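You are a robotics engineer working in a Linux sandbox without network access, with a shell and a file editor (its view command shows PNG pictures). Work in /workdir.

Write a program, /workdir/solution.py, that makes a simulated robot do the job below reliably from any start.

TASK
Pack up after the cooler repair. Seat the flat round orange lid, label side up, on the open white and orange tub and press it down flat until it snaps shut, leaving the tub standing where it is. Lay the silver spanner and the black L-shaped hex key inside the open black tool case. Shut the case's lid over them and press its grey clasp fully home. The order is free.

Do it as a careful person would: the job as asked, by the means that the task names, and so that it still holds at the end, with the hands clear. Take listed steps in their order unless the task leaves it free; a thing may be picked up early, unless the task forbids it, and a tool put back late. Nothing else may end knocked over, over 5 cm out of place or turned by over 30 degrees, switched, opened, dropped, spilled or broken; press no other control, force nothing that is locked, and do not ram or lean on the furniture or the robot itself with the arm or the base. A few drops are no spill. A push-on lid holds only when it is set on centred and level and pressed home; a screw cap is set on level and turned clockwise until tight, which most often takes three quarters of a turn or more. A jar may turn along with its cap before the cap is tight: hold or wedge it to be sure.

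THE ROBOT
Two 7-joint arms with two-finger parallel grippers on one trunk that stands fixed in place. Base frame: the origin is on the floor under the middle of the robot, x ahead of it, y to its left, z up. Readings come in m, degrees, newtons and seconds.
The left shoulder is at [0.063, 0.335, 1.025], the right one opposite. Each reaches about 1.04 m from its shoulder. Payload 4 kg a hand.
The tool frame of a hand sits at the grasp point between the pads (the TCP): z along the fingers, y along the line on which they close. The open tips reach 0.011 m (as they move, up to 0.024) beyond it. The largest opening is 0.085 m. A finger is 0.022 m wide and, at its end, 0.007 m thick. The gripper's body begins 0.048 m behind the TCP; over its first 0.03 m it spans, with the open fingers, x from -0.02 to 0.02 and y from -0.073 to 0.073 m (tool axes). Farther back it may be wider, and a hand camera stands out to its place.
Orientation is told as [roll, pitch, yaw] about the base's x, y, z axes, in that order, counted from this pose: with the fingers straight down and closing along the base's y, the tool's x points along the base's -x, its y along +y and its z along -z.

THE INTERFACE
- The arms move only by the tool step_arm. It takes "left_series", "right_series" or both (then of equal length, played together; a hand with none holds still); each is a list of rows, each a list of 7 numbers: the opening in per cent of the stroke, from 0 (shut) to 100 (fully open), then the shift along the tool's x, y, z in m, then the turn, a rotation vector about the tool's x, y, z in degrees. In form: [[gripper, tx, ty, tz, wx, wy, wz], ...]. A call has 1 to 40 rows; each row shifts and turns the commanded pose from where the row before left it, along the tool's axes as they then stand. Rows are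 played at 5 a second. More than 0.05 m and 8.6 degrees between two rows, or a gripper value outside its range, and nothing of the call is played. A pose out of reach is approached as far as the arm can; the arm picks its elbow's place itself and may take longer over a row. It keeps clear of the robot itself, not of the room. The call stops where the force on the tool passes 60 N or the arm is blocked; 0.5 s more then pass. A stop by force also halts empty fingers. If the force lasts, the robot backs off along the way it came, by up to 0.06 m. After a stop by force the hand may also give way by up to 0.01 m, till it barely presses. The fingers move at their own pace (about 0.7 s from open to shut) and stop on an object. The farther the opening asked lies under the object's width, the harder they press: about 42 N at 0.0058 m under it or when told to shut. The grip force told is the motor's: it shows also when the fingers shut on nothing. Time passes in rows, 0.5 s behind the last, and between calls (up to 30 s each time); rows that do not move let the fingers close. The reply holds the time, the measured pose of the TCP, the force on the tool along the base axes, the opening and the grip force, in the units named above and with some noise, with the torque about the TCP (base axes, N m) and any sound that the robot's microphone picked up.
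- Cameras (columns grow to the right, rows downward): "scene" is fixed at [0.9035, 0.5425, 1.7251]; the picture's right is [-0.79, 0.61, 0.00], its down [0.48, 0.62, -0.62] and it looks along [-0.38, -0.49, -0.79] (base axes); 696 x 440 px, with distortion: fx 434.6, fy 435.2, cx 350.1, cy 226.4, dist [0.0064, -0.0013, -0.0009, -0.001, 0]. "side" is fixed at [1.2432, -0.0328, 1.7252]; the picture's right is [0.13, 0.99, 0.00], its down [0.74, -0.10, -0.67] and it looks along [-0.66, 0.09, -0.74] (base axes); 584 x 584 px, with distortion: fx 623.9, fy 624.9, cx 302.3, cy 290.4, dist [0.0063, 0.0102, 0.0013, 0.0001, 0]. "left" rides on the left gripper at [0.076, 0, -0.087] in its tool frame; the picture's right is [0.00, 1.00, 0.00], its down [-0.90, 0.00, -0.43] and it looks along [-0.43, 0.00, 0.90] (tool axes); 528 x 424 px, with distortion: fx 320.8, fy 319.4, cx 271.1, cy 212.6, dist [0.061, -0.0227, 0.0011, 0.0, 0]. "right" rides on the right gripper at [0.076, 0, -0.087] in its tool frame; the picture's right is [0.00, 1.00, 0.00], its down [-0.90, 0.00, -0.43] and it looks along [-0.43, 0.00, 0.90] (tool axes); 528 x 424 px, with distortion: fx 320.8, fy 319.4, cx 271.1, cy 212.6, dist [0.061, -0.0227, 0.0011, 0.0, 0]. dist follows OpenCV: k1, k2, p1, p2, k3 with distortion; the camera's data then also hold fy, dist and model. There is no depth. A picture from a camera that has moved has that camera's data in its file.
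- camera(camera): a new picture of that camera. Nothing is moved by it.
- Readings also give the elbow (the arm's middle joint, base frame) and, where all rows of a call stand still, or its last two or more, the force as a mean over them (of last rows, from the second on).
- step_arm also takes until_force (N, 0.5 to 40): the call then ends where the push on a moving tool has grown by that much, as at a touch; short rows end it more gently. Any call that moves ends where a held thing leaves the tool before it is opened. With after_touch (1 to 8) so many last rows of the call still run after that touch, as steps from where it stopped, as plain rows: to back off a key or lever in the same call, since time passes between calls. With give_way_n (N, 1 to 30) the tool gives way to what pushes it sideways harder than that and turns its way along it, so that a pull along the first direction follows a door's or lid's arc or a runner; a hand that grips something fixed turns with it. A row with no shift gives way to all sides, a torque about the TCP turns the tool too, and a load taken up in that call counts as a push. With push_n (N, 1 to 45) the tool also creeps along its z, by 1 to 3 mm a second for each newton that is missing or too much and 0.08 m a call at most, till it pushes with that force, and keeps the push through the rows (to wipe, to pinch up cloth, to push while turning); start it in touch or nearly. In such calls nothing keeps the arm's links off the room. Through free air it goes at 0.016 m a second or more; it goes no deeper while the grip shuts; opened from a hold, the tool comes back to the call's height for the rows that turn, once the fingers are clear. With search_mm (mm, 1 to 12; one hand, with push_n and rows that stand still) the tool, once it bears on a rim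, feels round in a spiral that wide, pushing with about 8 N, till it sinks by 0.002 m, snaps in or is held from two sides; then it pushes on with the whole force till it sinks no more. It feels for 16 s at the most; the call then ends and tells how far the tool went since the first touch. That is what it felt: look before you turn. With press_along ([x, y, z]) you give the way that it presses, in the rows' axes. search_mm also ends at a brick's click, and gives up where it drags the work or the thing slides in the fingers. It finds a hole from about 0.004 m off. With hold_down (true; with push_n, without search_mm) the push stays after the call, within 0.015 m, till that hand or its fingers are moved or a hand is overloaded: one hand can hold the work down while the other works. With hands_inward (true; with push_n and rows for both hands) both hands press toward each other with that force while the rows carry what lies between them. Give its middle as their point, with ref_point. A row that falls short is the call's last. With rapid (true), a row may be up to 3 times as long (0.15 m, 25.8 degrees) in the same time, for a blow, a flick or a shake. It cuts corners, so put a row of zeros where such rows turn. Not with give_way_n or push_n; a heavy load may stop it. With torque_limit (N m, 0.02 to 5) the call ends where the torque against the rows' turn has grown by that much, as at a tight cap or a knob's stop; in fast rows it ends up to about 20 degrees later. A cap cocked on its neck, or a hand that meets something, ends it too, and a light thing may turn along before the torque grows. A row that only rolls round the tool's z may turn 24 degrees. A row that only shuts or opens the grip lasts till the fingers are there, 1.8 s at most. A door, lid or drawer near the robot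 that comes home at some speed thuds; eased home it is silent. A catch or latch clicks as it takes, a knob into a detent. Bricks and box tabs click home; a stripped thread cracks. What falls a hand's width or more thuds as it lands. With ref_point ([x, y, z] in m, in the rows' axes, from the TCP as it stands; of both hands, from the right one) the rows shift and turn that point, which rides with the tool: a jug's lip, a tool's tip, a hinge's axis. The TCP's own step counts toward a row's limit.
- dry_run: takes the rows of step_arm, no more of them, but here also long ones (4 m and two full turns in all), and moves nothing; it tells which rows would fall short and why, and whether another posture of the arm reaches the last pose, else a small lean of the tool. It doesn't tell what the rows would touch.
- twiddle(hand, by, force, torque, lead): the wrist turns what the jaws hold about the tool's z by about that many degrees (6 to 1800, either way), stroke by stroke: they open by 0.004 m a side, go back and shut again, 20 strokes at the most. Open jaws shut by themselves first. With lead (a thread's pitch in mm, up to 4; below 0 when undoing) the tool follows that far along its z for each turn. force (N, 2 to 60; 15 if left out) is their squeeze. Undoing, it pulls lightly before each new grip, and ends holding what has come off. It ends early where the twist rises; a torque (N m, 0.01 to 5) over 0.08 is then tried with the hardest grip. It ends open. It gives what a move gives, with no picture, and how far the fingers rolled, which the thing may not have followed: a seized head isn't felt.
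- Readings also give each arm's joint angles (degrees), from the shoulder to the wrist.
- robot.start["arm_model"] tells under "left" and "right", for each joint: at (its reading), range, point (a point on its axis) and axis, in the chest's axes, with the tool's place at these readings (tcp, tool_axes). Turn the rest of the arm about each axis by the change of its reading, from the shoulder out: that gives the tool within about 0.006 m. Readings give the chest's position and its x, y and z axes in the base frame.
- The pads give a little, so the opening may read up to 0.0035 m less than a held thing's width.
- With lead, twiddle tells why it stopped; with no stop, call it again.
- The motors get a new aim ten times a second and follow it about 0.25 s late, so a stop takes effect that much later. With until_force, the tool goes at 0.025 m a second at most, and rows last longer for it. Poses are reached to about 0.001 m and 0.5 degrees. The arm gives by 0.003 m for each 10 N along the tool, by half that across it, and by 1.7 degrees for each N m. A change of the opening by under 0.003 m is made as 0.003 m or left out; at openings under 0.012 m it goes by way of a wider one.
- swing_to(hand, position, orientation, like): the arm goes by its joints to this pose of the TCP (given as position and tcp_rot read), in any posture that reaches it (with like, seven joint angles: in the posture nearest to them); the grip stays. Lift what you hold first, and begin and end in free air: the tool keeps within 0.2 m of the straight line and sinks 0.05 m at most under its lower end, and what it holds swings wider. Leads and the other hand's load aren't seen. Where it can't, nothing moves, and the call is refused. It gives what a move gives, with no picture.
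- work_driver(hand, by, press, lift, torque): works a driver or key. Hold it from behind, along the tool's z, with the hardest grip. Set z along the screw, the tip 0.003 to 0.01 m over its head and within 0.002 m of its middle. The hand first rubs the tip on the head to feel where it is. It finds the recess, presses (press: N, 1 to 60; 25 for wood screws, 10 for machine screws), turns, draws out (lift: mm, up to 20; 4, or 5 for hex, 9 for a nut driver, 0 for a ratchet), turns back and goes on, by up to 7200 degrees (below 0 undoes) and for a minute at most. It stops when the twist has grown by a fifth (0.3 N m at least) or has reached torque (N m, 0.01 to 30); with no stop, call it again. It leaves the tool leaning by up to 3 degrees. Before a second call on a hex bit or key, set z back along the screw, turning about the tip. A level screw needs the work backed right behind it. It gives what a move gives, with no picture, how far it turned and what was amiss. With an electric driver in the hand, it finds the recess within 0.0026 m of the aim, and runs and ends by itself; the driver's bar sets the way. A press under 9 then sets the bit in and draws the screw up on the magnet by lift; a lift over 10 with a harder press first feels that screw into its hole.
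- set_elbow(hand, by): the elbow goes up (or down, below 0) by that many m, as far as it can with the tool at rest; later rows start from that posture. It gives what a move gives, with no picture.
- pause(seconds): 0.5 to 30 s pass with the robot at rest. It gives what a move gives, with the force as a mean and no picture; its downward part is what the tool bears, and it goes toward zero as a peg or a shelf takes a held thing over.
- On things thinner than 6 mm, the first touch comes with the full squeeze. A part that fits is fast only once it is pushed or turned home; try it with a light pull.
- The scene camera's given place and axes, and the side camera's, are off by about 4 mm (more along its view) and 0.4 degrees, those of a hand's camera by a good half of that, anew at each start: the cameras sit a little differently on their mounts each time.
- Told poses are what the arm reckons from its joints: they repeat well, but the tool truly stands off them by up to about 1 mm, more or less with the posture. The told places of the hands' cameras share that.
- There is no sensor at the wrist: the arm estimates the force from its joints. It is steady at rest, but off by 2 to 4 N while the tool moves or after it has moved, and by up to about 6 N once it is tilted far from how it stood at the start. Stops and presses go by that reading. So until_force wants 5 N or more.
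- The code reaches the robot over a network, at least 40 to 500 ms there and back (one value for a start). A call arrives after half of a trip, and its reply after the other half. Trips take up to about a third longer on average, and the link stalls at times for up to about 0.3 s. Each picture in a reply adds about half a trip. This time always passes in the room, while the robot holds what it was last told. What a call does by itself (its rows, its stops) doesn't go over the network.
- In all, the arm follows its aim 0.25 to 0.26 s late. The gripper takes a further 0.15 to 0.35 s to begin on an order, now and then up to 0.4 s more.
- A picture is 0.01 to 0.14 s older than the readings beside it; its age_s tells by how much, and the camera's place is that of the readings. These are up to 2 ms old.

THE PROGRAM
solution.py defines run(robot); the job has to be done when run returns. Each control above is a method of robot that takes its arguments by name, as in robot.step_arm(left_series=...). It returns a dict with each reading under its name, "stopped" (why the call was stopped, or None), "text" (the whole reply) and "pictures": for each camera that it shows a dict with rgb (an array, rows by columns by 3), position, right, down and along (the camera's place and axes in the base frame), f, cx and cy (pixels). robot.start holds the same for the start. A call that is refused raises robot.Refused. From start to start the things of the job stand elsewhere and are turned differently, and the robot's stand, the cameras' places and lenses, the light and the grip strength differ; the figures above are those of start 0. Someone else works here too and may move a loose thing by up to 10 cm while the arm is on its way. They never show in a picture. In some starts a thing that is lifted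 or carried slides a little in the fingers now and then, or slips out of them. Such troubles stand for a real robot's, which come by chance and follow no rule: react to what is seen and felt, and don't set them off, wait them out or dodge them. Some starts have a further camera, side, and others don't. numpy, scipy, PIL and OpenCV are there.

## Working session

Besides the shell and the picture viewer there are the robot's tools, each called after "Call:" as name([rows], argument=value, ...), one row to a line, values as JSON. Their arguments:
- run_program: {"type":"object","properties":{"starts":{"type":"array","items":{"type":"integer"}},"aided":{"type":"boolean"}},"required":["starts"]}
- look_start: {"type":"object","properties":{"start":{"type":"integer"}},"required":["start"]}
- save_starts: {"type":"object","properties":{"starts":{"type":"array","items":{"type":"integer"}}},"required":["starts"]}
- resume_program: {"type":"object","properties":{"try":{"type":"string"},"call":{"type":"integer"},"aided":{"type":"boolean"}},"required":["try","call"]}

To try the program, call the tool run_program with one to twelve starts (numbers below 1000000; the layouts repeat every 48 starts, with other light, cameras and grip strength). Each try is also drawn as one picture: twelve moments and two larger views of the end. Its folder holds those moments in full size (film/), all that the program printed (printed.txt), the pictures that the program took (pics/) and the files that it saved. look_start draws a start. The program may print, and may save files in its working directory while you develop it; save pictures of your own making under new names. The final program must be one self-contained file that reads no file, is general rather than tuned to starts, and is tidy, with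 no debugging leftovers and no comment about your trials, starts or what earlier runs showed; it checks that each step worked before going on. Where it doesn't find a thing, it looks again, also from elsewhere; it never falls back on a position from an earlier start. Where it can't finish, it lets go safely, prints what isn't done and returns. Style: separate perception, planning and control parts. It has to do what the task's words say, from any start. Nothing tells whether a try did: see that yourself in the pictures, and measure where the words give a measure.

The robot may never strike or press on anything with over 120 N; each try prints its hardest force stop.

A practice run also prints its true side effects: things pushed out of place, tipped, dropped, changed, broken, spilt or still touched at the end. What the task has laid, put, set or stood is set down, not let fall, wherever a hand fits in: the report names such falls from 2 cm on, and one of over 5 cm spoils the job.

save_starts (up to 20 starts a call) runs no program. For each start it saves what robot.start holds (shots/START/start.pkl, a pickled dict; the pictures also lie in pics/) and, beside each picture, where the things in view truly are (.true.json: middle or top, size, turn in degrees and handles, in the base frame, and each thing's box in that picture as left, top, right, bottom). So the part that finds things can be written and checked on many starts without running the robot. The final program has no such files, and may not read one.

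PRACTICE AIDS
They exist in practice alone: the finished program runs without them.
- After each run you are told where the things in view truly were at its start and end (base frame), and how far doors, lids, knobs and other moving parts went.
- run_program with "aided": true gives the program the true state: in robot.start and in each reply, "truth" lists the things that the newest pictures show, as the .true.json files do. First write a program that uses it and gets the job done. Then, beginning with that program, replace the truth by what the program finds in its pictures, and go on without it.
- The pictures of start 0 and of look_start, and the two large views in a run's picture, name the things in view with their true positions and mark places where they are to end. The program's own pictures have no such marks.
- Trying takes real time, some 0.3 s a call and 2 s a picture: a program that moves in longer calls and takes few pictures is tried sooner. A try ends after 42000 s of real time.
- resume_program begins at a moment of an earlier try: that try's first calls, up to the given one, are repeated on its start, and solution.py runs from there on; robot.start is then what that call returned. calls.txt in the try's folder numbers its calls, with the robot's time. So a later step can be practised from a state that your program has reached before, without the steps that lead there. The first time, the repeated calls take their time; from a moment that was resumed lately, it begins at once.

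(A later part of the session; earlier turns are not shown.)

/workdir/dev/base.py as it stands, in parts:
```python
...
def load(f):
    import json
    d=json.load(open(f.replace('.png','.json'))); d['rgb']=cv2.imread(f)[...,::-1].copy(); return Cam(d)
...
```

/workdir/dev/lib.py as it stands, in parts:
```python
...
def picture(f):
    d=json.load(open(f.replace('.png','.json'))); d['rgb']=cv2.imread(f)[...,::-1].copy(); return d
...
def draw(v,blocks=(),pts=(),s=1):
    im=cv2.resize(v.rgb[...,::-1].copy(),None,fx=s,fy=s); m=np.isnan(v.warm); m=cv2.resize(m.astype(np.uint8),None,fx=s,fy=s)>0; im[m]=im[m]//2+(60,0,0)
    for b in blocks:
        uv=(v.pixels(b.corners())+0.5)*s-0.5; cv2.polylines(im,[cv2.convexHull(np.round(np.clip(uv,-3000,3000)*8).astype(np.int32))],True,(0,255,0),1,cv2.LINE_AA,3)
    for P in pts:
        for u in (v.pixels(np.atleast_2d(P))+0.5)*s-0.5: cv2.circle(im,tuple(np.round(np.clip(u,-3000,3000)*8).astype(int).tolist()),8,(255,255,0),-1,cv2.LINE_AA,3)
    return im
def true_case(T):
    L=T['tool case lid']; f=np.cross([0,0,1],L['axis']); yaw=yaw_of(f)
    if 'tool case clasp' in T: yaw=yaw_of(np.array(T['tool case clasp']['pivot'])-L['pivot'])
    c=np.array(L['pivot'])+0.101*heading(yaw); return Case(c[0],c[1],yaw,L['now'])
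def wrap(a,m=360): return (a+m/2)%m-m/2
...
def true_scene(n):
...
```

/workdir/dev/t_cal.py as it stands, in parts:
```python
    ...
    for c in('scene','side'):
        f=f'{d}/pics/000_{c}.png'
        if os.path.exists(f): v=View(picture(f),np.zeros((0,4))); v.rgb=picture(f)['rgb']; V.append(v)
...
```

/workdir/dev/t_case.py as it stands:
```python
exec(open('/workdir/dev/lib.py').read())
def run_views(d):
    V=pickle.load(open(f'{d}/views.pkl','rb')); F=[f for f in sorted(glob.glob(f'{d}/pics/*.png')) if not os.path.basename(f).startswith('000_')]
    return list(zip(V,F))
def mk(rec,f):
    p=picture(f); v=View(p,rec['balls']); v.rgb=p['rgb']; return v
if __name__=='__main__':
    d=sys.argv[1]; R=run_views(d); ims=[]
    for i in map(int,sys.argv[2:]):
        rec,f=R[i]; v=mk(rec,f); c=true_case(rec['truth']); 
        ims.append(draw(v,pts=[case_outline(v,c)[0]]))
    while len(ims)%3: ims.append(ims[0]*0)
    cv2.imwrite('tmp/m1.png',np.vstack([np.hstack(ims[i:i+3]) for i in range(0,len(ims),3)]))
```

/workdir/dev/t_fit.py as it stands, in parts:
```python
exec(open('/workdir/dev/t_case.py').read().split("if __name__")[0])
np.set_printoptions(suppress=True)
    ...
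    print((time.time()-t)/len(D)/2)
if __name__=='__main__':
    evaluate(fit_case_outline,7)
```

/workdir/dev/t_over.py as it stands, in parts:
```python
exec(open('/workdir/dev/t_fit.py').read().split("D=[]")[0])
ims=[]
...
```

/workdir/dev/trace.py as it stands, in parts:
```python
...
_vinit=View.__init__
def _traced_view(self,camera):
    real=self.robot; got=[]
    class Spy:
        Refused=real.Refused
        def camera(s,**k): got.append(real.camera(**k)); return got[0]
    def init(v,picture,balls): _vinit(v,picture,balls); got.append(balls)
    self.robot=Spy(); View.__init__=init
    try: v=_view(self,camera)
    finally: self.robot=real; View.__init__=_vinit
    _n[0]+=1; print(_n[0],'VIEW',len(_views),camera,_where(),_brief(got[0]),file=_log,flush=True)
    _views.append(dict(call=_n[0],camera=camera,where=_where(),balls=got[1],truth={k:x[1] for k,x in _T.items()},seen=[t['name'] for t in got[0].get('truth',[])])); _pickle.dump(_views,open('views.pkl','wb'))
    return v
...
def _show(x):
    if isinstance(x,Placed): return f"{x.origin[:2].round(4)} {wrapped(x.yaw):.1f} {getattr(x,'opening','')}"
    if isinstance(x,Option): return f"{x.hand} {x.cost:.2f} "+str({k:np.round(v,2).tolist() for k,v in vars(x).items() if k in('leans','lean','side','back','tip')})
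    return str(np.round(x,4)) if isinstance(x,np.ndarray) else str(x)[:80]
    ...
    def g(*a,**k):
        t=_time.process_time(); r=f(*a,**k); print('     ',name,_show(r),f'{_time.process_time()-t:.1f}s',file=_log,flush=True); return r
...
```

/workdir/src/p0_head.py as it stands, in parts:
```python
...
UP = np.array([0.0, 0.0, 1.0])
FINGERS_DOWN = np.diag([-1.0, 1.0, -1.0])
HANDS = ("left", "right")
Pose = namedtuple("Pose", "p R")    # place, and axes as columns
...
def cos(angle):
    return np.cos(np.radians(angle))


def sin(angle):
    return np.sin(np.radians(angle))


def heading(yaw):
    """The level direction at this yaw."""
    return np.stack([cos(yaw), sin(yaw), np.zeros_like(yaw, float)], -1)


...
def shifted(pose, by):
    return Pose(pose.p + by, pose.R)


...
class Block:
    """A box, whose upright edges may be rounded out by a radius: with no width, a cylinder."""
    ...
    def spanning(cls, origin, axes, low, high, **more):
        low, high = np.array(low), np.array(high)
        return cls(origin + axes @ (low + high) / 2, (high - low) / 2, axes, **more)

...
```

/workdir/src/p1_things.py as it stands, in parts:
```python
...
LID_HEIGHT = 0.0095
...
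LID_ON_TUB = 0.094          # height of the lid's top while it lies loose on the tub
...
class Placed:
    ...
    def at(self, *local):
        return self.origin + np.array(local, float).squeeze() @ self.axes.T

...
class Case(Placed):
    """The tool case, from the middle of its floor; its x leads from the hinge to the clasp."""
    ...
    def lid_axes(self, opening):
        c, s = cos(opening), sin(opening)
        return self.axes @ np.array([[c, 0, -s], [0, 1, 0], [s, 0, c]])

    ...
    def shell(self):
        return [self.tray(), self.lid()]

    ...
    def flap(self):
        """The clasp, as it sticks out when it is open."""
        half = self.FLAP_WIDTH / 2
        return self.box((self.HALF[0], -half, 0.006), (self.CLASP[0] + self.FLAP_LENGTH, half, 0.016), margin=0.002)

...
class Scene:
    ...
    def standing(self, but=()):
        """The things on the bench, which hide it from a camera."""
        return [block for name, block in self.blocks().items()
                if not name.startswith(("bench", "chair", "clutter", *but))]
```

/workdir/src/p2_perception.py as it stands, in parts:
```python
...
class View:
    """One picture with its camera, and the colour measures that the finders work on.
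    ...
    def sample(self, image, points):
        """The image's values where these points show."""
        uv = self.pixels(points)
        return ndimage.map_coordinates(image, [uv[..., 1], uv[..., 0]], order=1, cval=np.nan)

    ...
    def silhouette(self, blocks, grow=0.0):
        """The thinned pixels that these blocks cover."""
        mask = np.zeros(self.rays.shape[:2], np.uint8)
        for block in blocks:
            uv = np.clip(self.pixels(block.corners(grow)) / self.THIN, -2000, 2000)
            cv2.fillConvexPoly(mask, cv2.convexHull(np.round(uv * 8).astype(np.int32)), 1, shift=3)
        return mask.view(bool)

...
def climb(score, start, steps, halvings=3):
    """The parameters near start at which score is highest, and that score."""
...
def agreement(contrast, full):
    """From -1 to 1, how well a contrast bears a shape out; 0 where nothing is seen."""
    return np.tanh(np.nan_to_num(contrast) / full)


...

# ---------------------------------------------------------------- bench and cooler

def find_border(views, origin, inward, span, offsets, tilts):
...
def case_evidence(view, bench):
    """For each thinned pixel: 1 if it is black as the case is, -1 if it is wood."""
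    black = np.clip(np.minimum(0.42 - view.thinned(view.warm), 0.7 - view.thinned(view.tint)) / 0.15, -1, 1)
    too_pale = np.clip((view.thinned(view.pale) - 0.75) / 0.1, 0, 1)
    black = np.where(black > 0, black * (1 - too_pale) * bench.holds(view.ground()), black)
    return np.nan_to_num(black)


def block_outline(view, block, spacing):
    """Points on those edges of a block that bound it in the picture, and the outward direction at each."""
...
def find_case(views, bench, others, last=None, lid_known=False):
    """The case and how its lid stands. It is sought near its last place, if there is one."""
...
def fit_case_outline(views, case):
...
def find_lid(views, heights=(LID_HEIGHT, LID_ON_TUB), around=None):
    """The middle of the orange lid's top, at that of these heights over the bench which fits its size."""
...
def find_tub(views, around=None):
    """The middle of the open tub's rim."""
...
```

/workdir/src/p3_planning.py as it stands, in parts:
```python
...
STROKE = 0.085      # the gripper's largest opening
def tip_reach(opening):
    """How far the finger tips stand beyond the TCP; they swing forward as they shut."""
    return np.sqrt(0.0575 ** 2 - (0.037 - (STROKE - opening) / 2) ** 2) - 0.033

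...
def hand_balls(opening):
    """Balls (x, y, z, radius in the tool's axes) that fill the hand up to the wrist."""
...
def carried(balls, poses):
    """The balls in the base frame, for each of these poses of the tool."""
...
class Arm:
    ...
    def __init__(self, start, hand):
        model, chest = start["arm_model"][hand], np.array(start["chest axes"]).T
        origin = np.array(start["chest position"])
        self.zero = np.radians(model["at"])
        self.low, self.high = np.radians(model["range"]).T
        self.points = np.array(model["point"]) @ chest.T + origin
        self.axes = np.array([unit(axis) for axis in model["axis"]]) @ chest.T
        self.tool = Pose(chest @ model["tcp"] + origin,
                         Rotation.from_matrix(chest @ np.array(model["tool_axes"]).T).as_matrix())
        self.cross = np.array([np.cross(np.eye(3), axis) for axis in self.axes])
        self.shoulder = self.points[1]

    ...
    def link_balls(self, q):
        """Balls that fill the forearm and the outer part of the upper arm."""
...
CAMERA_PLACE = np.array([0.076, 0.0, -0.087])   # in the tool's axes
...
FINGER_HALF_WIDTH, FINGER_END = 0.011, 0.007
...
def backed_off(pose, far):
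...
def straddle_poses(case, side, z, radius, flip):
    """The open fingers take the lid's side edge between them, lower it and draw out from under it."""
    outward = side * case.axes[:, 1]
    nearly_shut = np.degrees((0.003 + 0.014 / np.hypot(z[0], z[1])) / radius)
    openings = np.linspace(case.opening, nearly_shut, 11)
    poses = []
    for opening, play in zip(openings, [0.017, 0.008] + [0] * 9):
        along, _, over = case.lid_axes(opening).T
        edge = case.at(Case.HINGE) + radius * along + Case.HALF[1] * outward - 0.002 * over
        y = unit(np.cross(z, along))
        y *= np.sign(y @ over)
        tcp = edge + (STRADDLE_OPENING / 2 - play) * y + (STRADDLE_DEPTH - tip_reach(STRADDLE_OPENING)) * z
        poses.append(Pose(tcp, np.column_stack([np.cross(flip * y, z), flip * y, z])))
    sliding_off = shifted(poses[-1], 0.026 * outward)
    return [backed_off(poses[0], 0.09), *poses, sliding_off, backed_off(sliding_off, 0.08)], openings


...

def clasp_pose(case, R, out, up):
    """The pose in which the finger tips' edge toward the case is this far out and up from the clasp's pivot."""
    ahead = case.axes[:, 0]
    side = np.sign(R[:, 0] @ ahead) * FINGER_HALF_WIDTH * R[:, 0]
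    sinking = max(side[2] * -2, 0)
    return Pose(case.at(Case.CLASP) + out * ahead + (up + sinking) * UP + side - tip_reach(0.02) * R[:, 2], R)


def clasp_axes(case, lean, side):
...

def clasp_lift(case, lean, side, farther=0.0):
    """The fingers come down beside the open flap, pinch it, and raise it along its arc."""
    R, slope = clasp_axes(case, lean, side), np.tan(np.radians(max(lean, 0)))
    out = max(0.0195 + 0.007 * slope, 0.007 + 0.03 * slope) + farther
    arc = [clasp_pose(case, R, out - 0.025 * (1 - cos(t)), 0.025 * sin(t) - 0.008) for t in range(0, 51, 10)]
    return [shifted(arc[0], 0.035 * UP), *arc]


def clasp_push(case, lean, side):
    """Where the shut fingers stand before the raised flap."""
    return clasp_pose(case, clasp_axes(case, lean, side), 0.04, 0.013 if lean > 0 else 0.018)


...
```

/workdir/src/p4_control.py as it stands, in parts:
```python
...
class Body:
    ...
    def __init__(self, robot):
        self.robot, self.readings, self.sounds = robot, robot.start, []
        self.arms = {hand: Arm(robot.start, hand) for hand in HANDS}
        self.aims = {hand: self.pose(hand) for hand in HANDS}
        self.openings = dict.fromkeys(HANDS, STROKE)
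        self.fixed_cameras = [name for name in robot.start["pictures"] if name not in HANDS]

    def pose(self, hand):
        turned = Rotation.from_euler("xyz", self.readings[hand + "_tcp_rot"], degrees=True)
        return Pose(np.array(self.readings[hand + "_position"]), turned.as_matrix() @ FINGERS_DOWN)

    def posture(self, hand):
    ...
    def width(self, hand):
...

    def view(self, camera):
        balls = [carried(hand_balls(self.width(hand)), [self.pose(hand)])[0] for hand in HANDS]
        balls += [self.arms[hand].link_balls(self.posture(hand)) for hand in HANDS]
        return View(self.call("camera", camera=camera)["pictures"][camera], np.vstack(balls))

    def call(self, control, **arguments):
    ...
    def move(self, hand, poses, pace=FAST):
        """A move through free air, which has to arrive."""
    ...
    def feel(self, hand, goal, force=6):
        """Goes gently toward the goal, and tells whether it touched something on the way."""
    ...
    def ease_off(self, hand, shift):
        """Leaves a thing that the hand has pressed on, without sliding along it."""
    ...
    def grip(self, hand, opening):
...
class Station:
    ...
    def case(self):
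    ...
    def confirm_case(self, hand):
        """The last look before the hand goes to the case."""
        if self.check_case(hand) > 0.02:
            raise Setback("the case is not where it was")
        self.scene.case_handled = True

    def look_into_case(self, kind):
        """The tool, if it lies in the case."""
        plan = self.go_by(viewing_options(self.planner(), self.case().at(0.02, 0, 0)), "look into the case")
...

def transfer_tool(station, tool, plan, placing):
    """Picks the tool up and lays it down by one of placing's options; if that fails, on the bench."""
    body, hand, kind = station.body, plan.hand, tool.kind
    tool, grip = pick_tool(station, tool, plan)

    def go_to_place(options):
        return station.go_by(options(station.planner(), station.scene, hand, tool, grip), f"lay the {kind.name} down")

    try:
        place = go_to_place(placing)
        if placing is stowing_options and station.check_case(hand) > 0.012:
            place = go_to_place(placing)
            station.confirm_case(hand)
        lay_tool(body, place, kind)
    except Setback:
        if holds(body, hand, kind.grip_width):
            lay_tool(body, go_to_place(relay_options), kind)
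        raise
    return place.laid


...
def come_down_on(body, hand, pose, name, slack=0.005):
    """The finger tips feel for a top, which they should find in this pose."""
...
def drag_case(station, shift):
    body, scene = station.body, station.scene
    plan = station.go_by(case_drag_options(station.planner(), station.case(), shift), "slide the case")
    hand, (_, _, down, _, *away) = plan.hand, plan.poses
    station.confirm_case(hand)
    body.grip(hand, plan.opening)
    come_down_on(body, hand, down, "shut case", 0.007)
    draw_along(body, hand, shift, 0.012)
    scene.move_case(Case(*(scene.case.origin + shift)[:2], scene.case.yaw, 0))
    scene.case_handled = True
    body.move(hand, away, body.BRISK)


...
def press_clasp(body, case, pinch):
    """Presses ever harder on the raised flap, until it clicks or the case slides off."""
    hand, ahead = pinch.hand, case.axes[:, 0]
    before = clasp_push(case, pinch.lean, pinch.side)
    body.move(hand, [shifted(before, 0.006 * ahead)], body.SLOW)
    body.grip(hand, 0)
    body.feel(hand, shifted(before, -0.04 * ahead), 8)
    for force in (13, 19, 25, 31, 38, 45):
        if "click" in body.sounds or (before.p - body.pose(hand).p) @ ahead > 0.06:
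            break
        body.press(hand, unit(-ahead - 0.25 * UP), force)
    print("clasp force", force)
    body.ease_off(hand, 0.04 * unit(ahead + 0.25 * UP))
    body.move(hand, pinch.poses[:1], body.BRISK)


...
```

View /workdir/tmp/m1.png

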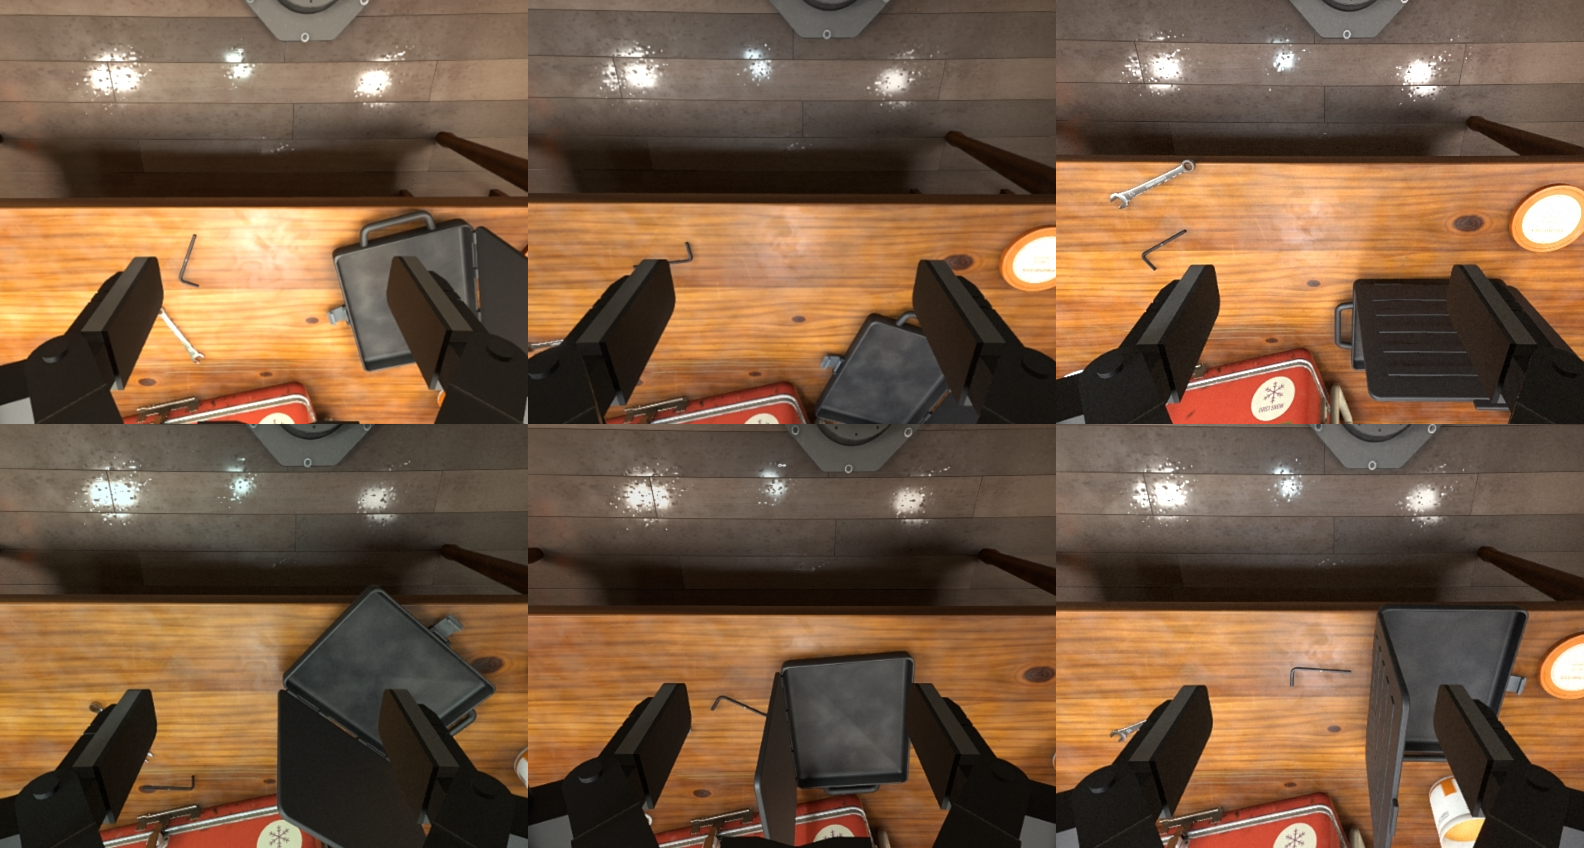

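```bash
cd /workdir && cat > dev/t_mount.py <<'EOF'
exec(open('/workdir/dev/t_fit.py').read().split("D=[]")[0])
CAM=np.array([[0,1,0],[-0.903,0,-0.43],[-0.43,0,0.903]]).T
def pose_of(p):
    A=Rotation.from_matrix(np.column_stack([p['right'],p['down'],p['along']])).as_matrix(); R=Rotation.from_matrix(A@CAM.T).as_matrix()
    return Pose(np.array(p['position'])-R@CAMERA_PLACE,R)
def pads(pose,d=(0.011,0.0425,0.007,0.011)):
    return [Block.spanning(pose.p,pose.R,(-d[0],min(s*d[1],s*(d[1]+d[2])),d[3]-0.03),(d[0],max(s*d[1],s*(d[1]+d[2])),d[3])) for s in(1,-1)]
def fit(p,d=(0.011,0.0425,0.007,0.011)):
    v=View(p,np.zeros((0,4))); v.rgb=p['rgb']; pose=pose_of(p); im=np.log(v.bright+0.1)
    pts,out=map(np.vstack,zip(*[block_outline(v,b,0.002) for b in pads(pose,d)]))
    loc=(pts-pose.p)@pose.R; k=(loc[:,2]>-0.018)&((loc[:,2]>0.003)|(np.abs(loc[:,1])<0.045)); pts,out=pts[k],out[k]
    off=np.zeros(3)
    for gap in(0.003,0.0015,0.0007):
        def sc(o):
            a,b=v.sample(im,np.stack([pts-gap*out,pts+gap*out])-pose.R@o); return agreement(b-a,0.7).mean()
        off,q=climb(sc,off,[gap]*3,2)
    return off,q,v,pts-pose.R@off
if __name__=='__main__':
    ims=[]
    for d in sorted(glob.glob('runs/024_start*')):
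        for cam in HANDS:
            r=[(fit(picture(f)),rec['where'].split('<')[0]) for rec,f in run_views(d)+[(dict(camera=c,where='start'),f'{d}/pics/000_{c}.png') for c in HANDS] if rec['camera']==cam and 'transfer_tool' not in rec['where'].split('<')[1:3] or rec['camera']==cam and 'pick' in rec['where']]
            r.sort(key=lambda x:-x[0][1]); print(d[5:],cam,' '.join(f"{(x[0][0]*1000).round(1)}{x[0][1]:.2f}{x[1][:3]}" for x in r[:3]+r[len(r)//2:len(r)//2+1]+r[-2:]))
            im=draw(r[0][0][2],pts=[r[0][0][3]],s=2)[480:760,200:900]; ims.append(im)
    cv2.imwrite('tmp/m1.png',np.vstack([np.hstack(ims[i:i+2]) for i in range(0,6,2)]))
EOF
python3 dev/t_mount.py
```

```text
024_start0 left [-0.9  1.1  1.3]0.76che [-1.1  1.2  1. ]0.73sta [-1.3  1.1  0.8]0.72che [ 3.8  3.9 -5.5]0.37gla [-5.6 -1.1  6. ]0.28sli [5.8 1.2 0. ]0.28che
024_start0 right [-2.8 -1.3  0.4]0.75pic [-3.3 -1.3 -0. ]0.70low [-3.3 -1.3  0.4]0.69lay [-3.7 -1.3 -0.3]0.58gla [ 2.   0.8 -5. ]0.40bri [ 5.1 -1.2  0.7]0.27sto
024_start1 left [ 1.4  1.7 -1.3]0.64pic [ 1.2  1.7 -1.2]0.62che [ 0.3  1.5 -1.6]0.61che [ 7.   4.5 -7.2]0.42sli [ 6.7  4.  -6.3]0.32gla [-2.4 -0.4  2.6]0.28sli
024_start1 right [-5.4  2.1  7. ]0.69sta [-5.9  2.1  6.3]0.69pic [-6.   2.1  6.4]0.69che [-6.1  1.9  6.6]0.58gla [-1.1  4.6  1.5]0.33gla [-1.4  0.  10.3]0.33che
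024_start19 left [-0.7 -0.9  3. ]0.70low [-0.7 -0.9  3.2]0.68lay [-0.7 -0.9  3. ]0.68low [ 3.8  1.5 -2. ]0.41che [ 11.5   5.2 -11. ]0.31sli [ 8.9  4.1 -8.9]0.29sli
024_start19 right [1.4 1.5 0.6]0.82che [0.8 1.5 0.7]0.73pic [1.2 1.5 0.9]0.71pic [-0.4  1.5 -0.1]0.60gla [8.4 1.4 0.8]0.31gla [6.2 4.  1.1]0.27sto
024_start8 left [-4.2  0.4  3.1]0.72che [-4.1  0.4  3. ]0.70che [-4.1  0.4  3. ]0.70che [-4.2  0.4  2.8]0.55gla [ 0.6  2.6 -2.1]0.25pre [4.1 0.6 2.4]0.21sto
024_start8 right [-1.5 -2.1  2.6]0.65gla [-1.4 -2.1  2.6]0.65gla [-1.4 -2.1  2.6]0.65sur [-1.6 -2.1  2.7]0.62gla [ 3.5 -4.5  7.6]0.33bri [ 3.4 -0.4  4.9]0.22low
```

View /workdir/tmp/m1.png

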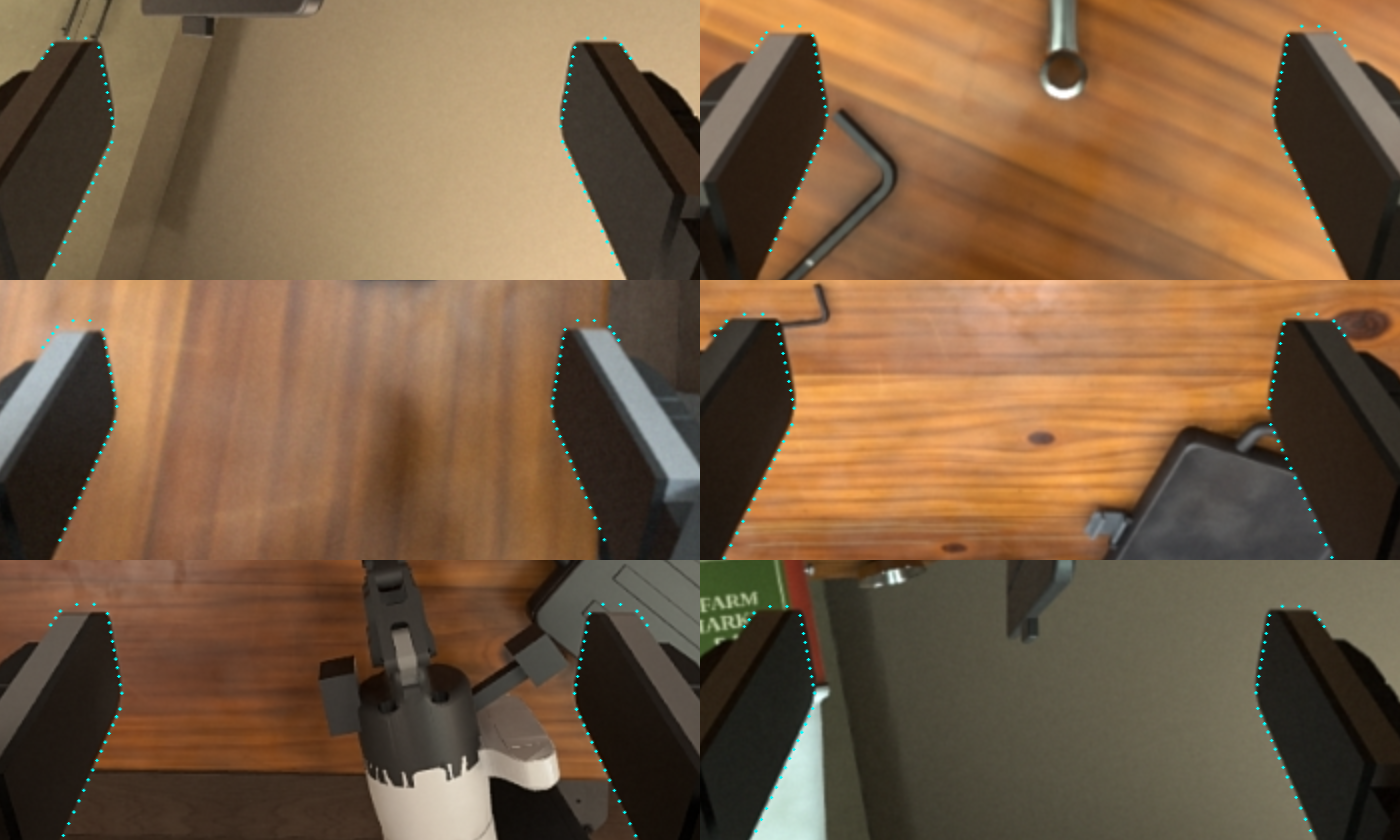

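```bash
cd /workdir && cat > dev/t_mount2.py <<'EOF'
exec(open('/workdir/dev/t_mount.py').read().split("if __name__")[0])
def probes(w,h,tip):
    P,O=[],[]
    for s in(1,-1):
        for a,b,o,n in (((w,h+0.0005,tip),(w,h+0.0045,tip),(0.7,0,0.7),5),((w-0.003,h,tip),(-w+0.003,h,tip),(0,-0.7,0.7),8),((-w,h,tip-0.003),(-w,h,tip-0.028),(-0.7,-0.7,0),10)):
            P.append(np.linspace(a,b,n)*(1,s,1)); O.append(np.tile(np.array(o)*(1,s,1),(n,1)))
    return np.vstack(P),np.vstack(O)
def fit2(v,pose,d,off=np.zeros(3),gaps=(0.003,0.0015,0.0007)):
    P,O=probes(*d); im=np.log(v.bright+0.1)
    for gap in gaps:
        def sc(o):
            a,b=v.sample(im,pose.p+(np.stack([P-gap*O,P+gap*O])-o)@pose.R.T); return agreement(b-a,0.7).mean()
        off,q=climb(sc,off,[gap]*3,2)
    return off,q
if __name__=='__main__':
    V=[]
    for n in range(36):
        st=pickle.load(open(f'/workdir/shots/{n}/start.pkl','rb'))
        for h in HANDS: p=st['pictures'][h]; V.append((View(p,np.zeros((0,4))),pose_of(p)))
    for d in[(0.011,0.0425,0.011),(0.0105,0.0425,0.011),(0.010,0.0425,0.011),(0.0105,0.043,0.011),(0.0105,0.0435,0.011),(0.0105,0.0435,0.0105)]:
        r=[fit2(v,pose,d) for v,pose in V]; q=np.array([x[1] for x in r]); o=np.array([x[0] for x in r])*1000; k=q>0.6
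        print(d,'n',k.sum(),'q',q[k].mean().round(3),'mean',o[k].mean(0).round(1),'sd',o[k].std(0).round(1),'min q',np.sort(q)[:5].round(2))
EOF
python3 dev/t_mount2.py
```

```text
(0.011, 0.0425, 0.011) n 36 q 0.654 mean [0.  0.3 1.5] sd [2.  1.3 3.1] min q [0.38 0.42 0.44 0.45 0.47]
(0.0105, 0.0425, 0.011) n 57 q 0.692 mean [0.  0.2 1.2] sd [1.9 1.4 2.8] min q [0.4  0.49 0.51 0.52 0.53]
(0.01, 0.0425, 0.011) n 60 q 0.718 mean [0.3 0.2 0.7] sd [1.9 1.4 2.9] min q [0.42 0.5  0.52 0.52 0.53]
(0.0105, 0.043, 0.011) n 56 q 0.702 mean [ 1.   0.2 -0.1] sd [2.  1.4 3. ] min q [0.4  0.42 0.47 0.48 0.5 ]
(0.0105, 0.0435, 0.011) n 59 q 0.706 mean [ 2.   0.1 -1.3] sd [2.  1.4 3.1] min q [0.41 0.43 0.51 0.53 0.54]
(0.0105, 0.0435, 0.0105) n 58 q 0.707 mean [ 1.9  0.2 -1.7] sd [1.9 1.5 3. ] min q [0.4  0.42 0.43 0.51 0.53]
```

```bash
cd /workdir && cat > dev/t_mount3.py <<'EOF'
exec(open('/workdir/dev/t_mount2.py').read().split("if __name__=='__main__':\n    V=[]")[0])
E={}
for d in sorted(glob.glob('runs/02[14]_start*')):
    R=run_views(d); off={}
    for h in HANDS:
        ps=[picture(f'{d}/pics/000_{h}.png')]+[picture(f) for rec,f in R if rec['camera']==h and 'pick' in rec['where']][:2]
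        off[h]=max((fit2(View(p,np.zeros((0,4))),pose_of(p),(0.010,0.0425,0.011)) for p in ps),key=lambda x:x[1])[0]
    for rec,f in R:
        w=rec['where'].split('<')[0]; T=rec['truth']
        for cal in(0,1):
            p=picture(f); p['position']=np.array(p['position'])+cal*pose_of(p).R@off[rec['camera']]; v=View(p,rec['balls'])
            if w=='check_case' and 'tool case' in rec['seen']+['tool case'] and 'tool case' in T and 'tool case lid' in T:
                c=true_case(T)
                if c.opening<1 and T['tool case clasp']['now']>70:
                    c.opening=0; g=fit_case_outline([v],c); E.setdefault(('clasp',cal),[]).append((g.at(0.125,0,0)-c.at(0.125,0,0))@c.axes)
            if w in('slide_lid','press_lid') and 'lid' in rec['seen']:
                t=np.array(T['lid']['centre']); g=find_lid([v],[LID_HEIGHT if t[2]<0.9 else LID_ON_TUB],t)
                if g is not None: E.setdefault(('lid close',cal),[]).append(g-t)
            if w in('glance','survey') and 'hand cleaner tub' in rec['seen'] and rec['call']<30:
                t=np.array(T['hand cleaner tub']['centre']); g=find_tub([v],t)
                if g is not None: E.setdefault(('tub far',cal),[]).append(g-t)
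for k,e in sorted(E.items()): e=1000*np.array(e)[:,:2]; print(k,len(e),'mean',e.mean(0).round(1),'rms',np.sqrt((e**2).mean(0)).round(1),'max',np.abs(e).max(0).round(1))
EOF
python3 dev/t_mount3.py
```

```text
Traceback (most recent call last):
  File "/workdir/dev/t_mount3.py", line 11, in <module>
    p=picture(f); p['position']=np.array(p['position'])+cal*pose_of(p).R@off[rec['camera']]; v=View(p,rec['balls'])
                                                                         ~~~^^^^^^^^^^^^^^^
KeyError: 'scene'
```

```bash
cd /workdir && sed -i "s/    for rec,f in R:/    for rec,f in [x for x in R if x[0]['camera'] in HANDS]:/" dev/t_mount3.py && python3 dev/t_mount3.py
```

```text
('clasp', 0) 24 mean [ 0.3 -0.2] rms [4.5 3. ] max [13.9  9.1]
('clasp', 1) 24 mean [-0.4 -0.7] rms [1.7 1.2] max [3.9 3.2]
('lid close', 0) 35 mean [1.3 1.2] rms [2.6 1.8] max [4.8 3.2]
('lid close', 1) 33 mean [1.4 0.5] rms [1.6 1.1] max [2.6 4. ]
('tub far', 0) 21 mean [-0.5  1.7] rms [3.3 2.8] max [8.7 6.4]
('tub far', 1) 22 mean [-0.3  1.2] rms [3.2 2.2] max [9.6 5.4]
```

```bash
cd /workdir && cat > /tmp/t.py <<'EOF'
exec(open('/workdir/dev/t_mount2.py').read().split("if __name__=='__main__':\n    V=[]")[0])
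A=[];O=[]
for n in range(36):
    st=pickle.load(open(f'/workdir/shots/{n}/start.pkl','rb'))
    for h in HANDS:
        p=st['pictures'][h]; R=Rotation.from_euler('xyz',st[h+'_tcp_rot'],degrees=True).as_matrix()@FINGERS_DOWN; pose=Pose(np.array(st[h+'_position']),R)
        A.append(np.r_[(p['position']-pose.p)@R,np.array(p['along'])@R,p['f'],p['rgb'].shape[0]])
        o,q=fit2(View(p,np.zeros((0,4))),pose,(0.010,0.0425,0.011))
        if q>0.6: O.append(o*1000)
A=np.array(A); print(A.mean(0).round(4),A.std(0).round(4)); print(len(O),np.mean(O,0),np.std(O,0))
EOF
python3 /tmp/t.py; grep -n "camera" runs/024_start0/calls.txt | head -3; cat runs/024_start0/pics/$(ls runs/024_start0/pics | grep json | grep -v true | sed -n 6p)
```

```text
[  0.0757   0.0001  -0.0858  -0.4305  -0.0001   0.9026 320.8    424.    ] [0.0005 0.0004 0.0002 0.0008 0.001  0.0004 0.     0.    ]
58 [ 0.53706897  0.00387931 -0.32887931] [2.06194607 1.43965395 2.88404052]
5:5 12.6 s camera
6:6 12.9 s camera
10:10 16.4 s camera
{"position": [0.4355, -0.3785, 1.4638], "right": [0.0035, -1.0, 0.0022], "down": [-0.9534, -0.004, -0.3016], "along": [0.3016, -0.001, -0.9534], "f": 320.8, "cx": 271.1, "cy": 212.6, "fy": 319.4, "dist": [0.061, -0.0227, 0.0011, 0.0, 0], "model": "radial", "age_s": 0.04}
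```

```bash
cd /workdir && cat > dev/ed.py <<'EOF'
def sub(part,old,new,count=1):
    import glob
    p=glob.glob(f'/workdir/src/{part}_*.py')[0] if len(part)==2 else part; s=open(p).read()
    assert s.count(old)>=1,('missing',old); assert count!=1 or s.count(old)==1,('many',old)
    open(p,'w').write(s.replace(old,new))
EOF
python3 - <<'EOF'
exec(open('/workdir/dev/ed.py').read())
sub('p2','''# ---------------------------------------------------------------- bench and cooler
''','''# ---------------------------------------------------------------- the hands' cameras

Mount = namedtuple("Mount", "shift quality")    # how far a camera sits off its told place, in the tool's axes

# Edges of an open finger that show against the scene: from, to, outward direction, number of points.
FINGER_EDGES = (((0.01, 0.043, 0.011), (0.01, 0.047, 0.011), (0.7, 0, 0.7), 5),
                ((0.007, 0.0425, 0.011), (-0.007, 0.0425, 0.011), (0, -0.7, 0.7), 8),
                ((-0.01, 0.0425, 0.008), (-0.01, 0.0425, -0.017), (-0.7, -0.7, 0), 10))


def find_mount(picture, pose):
    """Where a hand's camera truly sits, from where the hand's own open fingers show in its picture."""
    view = View(picture, np.zeros((0, 4)))
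    light = np.log(view.bright + 0.1)
    points = np.vstack([np.linspace(a, b, count) for a, b, _, count in FINGER_EDGES])
    outward = np.vstack([[out] * count for _, _, out, count in FINGER_EDGES])
    points, outward = (np.vstack([x, x * (1, -1, 1)]) for x in (points, outward))
    mount = Mount(np.zeros(3), 0.0)
    for gap in (0.003, 0.0015, 0.0007):
        def score(shift):
            probes = np.stack([points - gap * outward, points + gap * outward]) - shift
            finger, behind = view.sample(light, pose.p + probes @ pose.R.T)
            return agreement(behind - finger, 0.7).mean()

        mount = Mount(*climb(score, mount.shift, [gap] * 3, 2))
    return mount


# ---------------------------------------------------------------- bench and cooler
''')
sub('p4','''        self.fixed_cameras = [name for name in robot.start["pictures"] if name not in HANDS]
''','''        self.fixed_cameras = [name for name in robot.start["pictures"] if name not in HANDS]
        self.mounts = dict.fromkeys(HANDS, Mount(np.zeros(3), 0.55))    # as told, until a picture shows better
        for hand in set(HANDS) & set(robot.start["pictures"]):
            self.learn_mount(hand, robot.start["pictures"][hand])
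''')
sub('p4','''    def view(self, camera):
        balls = [carried(hand_balls(self.width(hand)), [self.pose(hand)])[0] for hand in HANDS]
        balls += [self.arms[hand].link_balls(self.posture(hand)) for hand in HANDS]
        return View(self.call("camera", camera=camera)["pictures"][camera], np.vstack(balls))
''','''    def learn_mount(self, hand, picture):
        if self.width(hand) > STROKE - 0.001 and self.mounts[hand].quality < 0.75:
            self.mounts[hand] = max(self.mounts[hand], find_mount(picture, self.pose(hand)),
                                    key=lambda mount: mount.quality)

    def view(self, camera):
        self.readings = self.call("camera", camera=camera)
        picture = dict(self.readings["pictures"][camera])
        if camera in HANDS:
            self.learn_mount(camera, picture)
            picture["position"] = picture["position"] + self.pose(camera).R @ self.mounts[camera].shift
        balls = [carried(hand_balls(self.width(hand)), [self.pose(hand)])[0] for hand in HANDS]
        balls += [self.arms[hand].link_balls(self.posture(hand)) for hand in HANDS]
        return View(picture, np.vstack(balls))
''')
sub('p3','''def clasp_pose(case, R, out, up):
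    """The pose in which the finger tips' edge toward the case is this far out and up from the clasp's pivot."""
    ahead = case.axes[:, 0]
    side = np.sign(R[:, 0] @ ahead) * FINGER_HALF_WIDTH * R[:, 0]
    sinking = max(side[2] * -2, 0)
    return Pose(case.at(Case.CLASP) + out * ahead + (up + sinking) * UP + side - tip_reach(0.02) * R[:, 2], R)
''','''def clasp_pose(case, R, out, up):
    """The pose in which the finger tips' edge toward the case is this far out and up from the clasp's pivot."""
    ahead = case.axes[:, 0]
    side = np.sign(R[:, 0] @ ahead) * FINGER_HALF_WIDTH * R[:, 0]
    return Pose(case.at(Case.CLASP) + out * ahead + up * UP + side - tip_reach(0.02) * R[:, 2], R)
''')
sub('p3','''def clasp_lift(case, lean, side, farther=0.0):''','''def clasp_lift(case, lean, side):''')
sub('p3','''    out = max(0.0195 + 0.007 * slope, 0.007 + 0.03 * slope) + farther
    arc = [clasp_pose(case, R, out - 0.025 * (1 - cos(t)), 0.025 * sin(t) - 0.008) for t in range(0, 51, 10)]
''','''    out = max(0.0195 + 0.007 * slope, 0.007 + 0.03 * slope)
    up = 2 * FINGER_HALF_WIDTH * sin(max(-lean, 0)) - 0.008     # the tips' lower edge just clears the bench
    arc = [clasp_pose(case, R, out - 0.025 * (1 - cos(t)), up + 0.025 * sin(t)) for t in range(0, 51, 10)]
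''')
sub('p3','''    """Where the shut fingers stand before the raised flap."""
    return clasp_pose(case, clasp_axes(case, lean, side), 0.04, 0.013 if lean > 0 else 0.018)
''','''    """Where the shut fingers stand before the raised flap, too low to ride over it."""
    return clasp_pose(case, clasp_axes(case, lean, side), 0.04, 0.013)
''')
sub('p4','''    body.feel(hand, shifted(before, -0.04 * ahead), 8)
    for force''','''    body.feel(hand, shifted(before, -0.04 * ahead), 8)
    if pinch.lean < 0:      # the tips' edge bears on the flap: higher up it has more leverage
        body.ease_off(hand, 0.006 * ahead)
        higher = shifted(body.aims[hand], (before.p[2] + 0.009 - body.aims[hand].p[2]) * UP)
        body.move(hand, [higher], body.SLOW)
        body.feel(hand, shifted(higher, -0.015 * ahead), 8)
    for force''')
sub('p4','''    scene.case_handled = True
    body.move(hand, away, body.BRISK)
''','''    scene.case_handled = True
    body.ease_off(hand, 0.04 * UP)
    body.move(hand, plan.poses[-1:], body.BRISK)
''')
sub('p4','''    hand, (_, _, down, _, *away) = plan.hand, plan.poses
    station.confirm_case(hand)
    body.grip(hand, plan.opening)
    come_down_on(body, hand, down, "shut case", 0.007)''','''    hand, down = plan.hand, plan.poses[2]
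    station.confirm_case(hand)
    body.grip(hand, plan.opening)
    come_down_on(body, hand, down, "shut case", 0.007)''')
sub('p3','''    return [backed_off(poses[0], 0.09), *poses, sliding_off, backed_off(sliding_off, 0.08)], openings
''','''    return [backed_off(poses[0], 0.09), *poses, sliding_off, backed_off(sliding_off, 0.08)], openings
''')
sub('dev/trace.py',"def init(v,picture,balls): _vinit(v,picture,balls); got.append(balls)","def init(v,picture,balls): _vinit(v,picture,balls); got[1:]=[balls]")
sub('dev/trace.py',"balls=got[1],","balls=got[1],eye=v.eye,")
sub('dev/trace.py',"if isinstance(x,Option):","if isinstance(x,Mount): return f'{(x.shift*1000).round(1)} {x.quality:.2f}'\n    if isinstance(x,Option):")
sub('dev/t_case.py',"    p=picture(f); v=View","    p=picture(f); p['position']=rec.get('eye',p['position']); v=View")
EOF
cat > /tmp/t.py <<'EOF'
exec(open('/workdir/dev/t_mount2.py').read().split("if __name__=='__main__':\n    V=[]")[0])
for d in sorted(glob.glob('runs/02[14]_start*')):
    R=run_views(d); off={}
    for h in HANDS:
        ps=[picture(f'{d}/pics/000_{h}.png')]+[picture(f) for rec,f in R if rec['camera']==h and 'pick' in rec['where']][:2]
        off[h]=max((fit2(View(p,np.zeros((0,4))),pose_of(p),(0.010,0.0425,0.011)) for p in ps),key=lambda x:x[1])[0]-[0,0,0.0005]
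    for rec,f in R:
        if rec['camera'] in HANDS: p=picture(f); rec['eye']=p['position']+pose_of(p).R@off[rec['camera']]
    pickle.dump([r for r,f in R],open(d+'/views.pkl','wb'))
EOF
python3 /tmp/t.py; cat > dev/t_fit2.py <<'EOF'
exec(open('/workdir/dev/t_fit.py').read().split("if __name__=='__main__':\n    evaluate")[0])
B={}
def bench_of(d):
    n=int(d.split('start')[1]); return true_scene(n)[1]
def full(verbose=8):
    rng=np.random.default_rng(0); E={}; t=time.time()
    for d,i,w,V,c in D:
        sc=B.setdefault(d,None) or B.__setitem__(d,bench_of(d)) or B[d]; c.opening=c.opening if c.opening>10 else 0
        last=Case(*(c.origin[:2]+rng.normal(0,0.003,2)),c.yaw+rng.normal(0,1),c.opening and c.opening+rng.normal(0,2))
        g=find_case(V,sc.bench,sc.standing(but=("case","clasp","tub","lid") if w=='glance' else ("case","clasp")),last,w!='glance')
        if g is None: print(d,i,w,'none'); continue
        pt=lambda c: c.at(0.125,0,0) if c.opening==0 else c.at(Case.HINGE)+0.17*c.lid_axes(c.opening)[:,0]
        e=np.r_[1000*((g.origin-c.origin)@c.axes)[:2],wrap(g.yaw-c.yaw),g.opening-c.opening,1000*((pt(g)-pt(c))@c.axes)[:2]]
        E.setdefault(w+(' shut' if c.opening<10 else ''),[]).append(e)
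        if verbose and np.abs(e).max()>verbose: print(d[5:],i,w,c.opening,e.round(1))
    for w,e in E.items(): e=np.array(e); print(f'{w:18s} n={len(e)} mean',e.mean(0).round(1),'rms',np.sqrt((e**2).mean(0)).round(1),'max',np.abs(e).max(0).round(1))
    print((time.time()-t)/len(D))
if __name__=='__main__': full()
EOF
python3 dev/t_fit2.py '02[14]'
```

```text
021_start0 13 shut_case 92 [-8.3 -3.7 -1.  -1.5 -3.9 -1.9]
021_start1 7 transfer_tool 92 [ 3.1 -1.2 -0.   3.9 -8.5 -1.1]
021_start19 4 transfer_tool 92 [ -1.2  -9.    2.   -2.6   6.5 -12.5]
021_start19 7 glance 92 [-4.  -0.4  0.5 -4.5  9.4 -1.3]
021_start8 7 transfer_tool 92 [ 0.1 -1.3  0.8 -4.7 14.2 -2.6]
runs/021_start8 19 shut_case none
runs/021_start8 22 shut_case none
024_start0 4 transfer_tool 92 [ 0.5 -1.7  1.2 -3.9 12.  -3.6]
024_start0 16 confirm_case 105 [-24.4  -0.4   9.7  -0.6 -20.7 -24.5]
024_start8 4 transfer_tool 92 [ 1.9 -0.8 -0.  -2.1  8.3 -0.8]
transfer_tool      n=17 mean [-0.  -1.3  0.2 -1.   2.9 -1.6] rms [1.4 2.5 0.9 2.2 6.3 3.5] max [ 3.1  9.   2.   4.7 14.2 12.5]
glance             n=11 mean [-1.4 -0.7 -0.1 -0.4 -0.3 -0.5] rms [2.3 1.  0.7 1.7 3.6 1.2] max [4.  1.8 1.4 4.5 9.4 2.4]
shut_case          n=3 mean [-4.8 -0.9 -0.6 -0.4 -3.6 -0.2] rms [5.7 2.2 1.5 1.5 4.  3.3] max [8.3 3.7 1.9 1.7 5.5 4.4]
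glance shut        n=27 mean [-1.9 -0.4 -0.3  0.  -1.9 -0.9] rms [3.1 1.2 0.5 0.  3.1 2. ] max [5.6 2.2 1.  0.  5.6 3.9]
close_clasp shut   n=11 mean [-0.3  0.5 -0.3  0.  -0.3 -0.2] rms [2.5 1.  0.6 0.  2.5 0.9] max [6.4 2.  1.3 0.  6.4 1.5]
drag_case shut     n=6 mean [-1.2 -0.8 -0.2  0.  -1.2 -1.3] rms [1.5 1.2 0.3 0.  1.5 1.8] max [2.5 2.  0.5 0.  2.5 3.1]
confirm_case       n=5 mean [-5.1 -1.3  2.6 -0.9 -2.  -7.8] rms [11.   1.6  4.5  1.9 10.4 11.6] max [24.4  2.4  9.7  2.7 20.7 24.5]
confirm_case shut  n=13 mean [-0.4 -0.3  0.2  0.  -0.4  0. ] rms [1.4 1.6 0.7 0.  1.5 0.8] max [2.9 4.  2.2 0.  2.9 1.7]
0.35321162625363
```

```bash
cd /workdir && cat > /tmp/t.py <<'EOF'
exec(open('/workdir/dev/t_fit2.py').read().split("if __name__=='__main__': full")[0])
ims=[]
for d,i,w,V,c in D:
    if c.opening>10 and w!='glance':
        sc=bench_of(d); v=V[0]; e=case_evidence(v,sc.bench); e=np.where(v.silhouette(sc.standing(but=("case","clasp"))),np.minimum(e,0),e); m=v.silhouette(c.shell())
        def ratio(c): m=v.silhouette(c.shell()); return e[m].sum()/max(np.abs(e[m]).sum(),1),e[m].sum()
        mv=[ratio(Case(*(c.origin+r*heading(a))[:2],c.yaw,c.opening)) for r in(0.04,) for a in range(0,360,45)]
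        print(d[5:],i,w,'ratio %.2f value %.0f'%ratio(c),'moved 4cm: best ratio %.2f best value %.0f'%tuple(np.max(mv,0)))
        if (d[5:],i) in(('021_start8',19),('021_start8',22),('024_start0',16)):
            ims+= [draw(v,blocks=c.shell()),cv2.cvtColor(cv2.resize((127+127*e).astype(np.uint8),(528,424),interpolation=0),cv2.COLOR_GRAY2BGR)]
cv2.imwrite('tmp/m1.png',np.vstack([np.hstack(ims[0::2]),np.hstack(ims[1::2])]))
EOF
python3 /tmp/t.py '02[14]'
```

```text
021_start0 4 transfer_tool ratio 0.98 value 11278 moved 4cm: best ratio 1.00 best value 10452
021_start0 9 transfer_tool ratio 0.99 value 12465 moved 4cm: best ratio 1.00 best value 12019
021_start0 13 shut_case ratio 0.90 value 2620 moved 4cm: best ratio 0.74 best value 2270
021_start1 7 transfer_tool ratio 0.98 value 12063 moved 4cm: best ratio 0.95 best value 10666
021_start1 8 transfer_tool ratio 0.97 value 11729 moved 4cm: best ratio 0.94 best value 10188
021_start1 13 transfer_tool ratio 0.97 value 8895 moved 4cm: best ratio 1.00 best value 7315
021_start1 17 shut_case ratio 0.91 value 2943 moved 4cm: best ratio 0.59 best value 1937
021_start19 4 transfer_tool ratio 0.99 value 10710 moved 4cm: best ratio 0.99 best value 10081
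021_start19 12 transfer_tool ratio 0.99 value 12724 moved 4cm: best ratio 1.00 best value 12422
021_start19 16 shut_case ratio 0.88 value 2273 moved 4cm: best ratio 0.85 best value 2148
021_start8 7 transfer_tool ratio 0.97 value 7875 moved 4cm: best ratio 0.99 best value 7020
021_start8 15 transfer_tool ratio 0.99 value 12164 moved 4cm: best ratio 0.99 best value 11242
021_start8 19 shut_case ratio 0.84 value 2943 moved 4cm: best ratio 0.78 best value 2397
021_start8 22 shut_case ratio 0.74 value 2812 moved 4cm: best ratio 0.70 best value 2475
024_start0 4 transfer_tool ratio 0.98 value 11174 moved 4cm: best ratio 1.00 best value 10387
024_start0 12 transfer_tool ratio 0.99 value 12495 moved 4cm: best ratio 1.00 best value 11963
024_start0 16 confirm_case ratio 0.84 value 2315 moved 4cm: best ratio 0.77 best value 1767
024_start0 19 confirm_case ratio 0.79 value 2525 moved 4cm: best ratio 0.76 best value 2269
024_start1 4 transfer_tool ratio 0.98 value 11970 moved 4cm: best ratio 0.95 best value 10531
024_start1 9 transfer_tool ratio 0.97 value 8315 moved 4cm: best ratio 1.00 best value 6716
024_start1 13 confirm_case ratio 0.91 value 2891 moved 4cm: best ratio 0.55 best value 1867
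024_start19 10 transfer_tool ratio 0.98 value 11649 moved 4cm: best ratio 0.99 best value 11028
024_start19 21 transfer_tool ratio 0.99 value 9612 moved 4cm: best ratio 1.00 best value 8277
024_start19 25 confirm_case ratio 0.89 value 2270 moved 4cm: best ratio 0.84 best value 2109
024_start8 4 transfer_tool ratio 0.99 value 9425 moved 4cm: best ratio 0.98 best value 8247
024_start8 9 transfer_tool ratio 0.99 value 9833 moved 4cm: best ratio 0.99 best value 8981
024_start8 13 confirm_case ratio 0.83 value 2855 moved 4cm: best ratio 0.78 best value 2365
```

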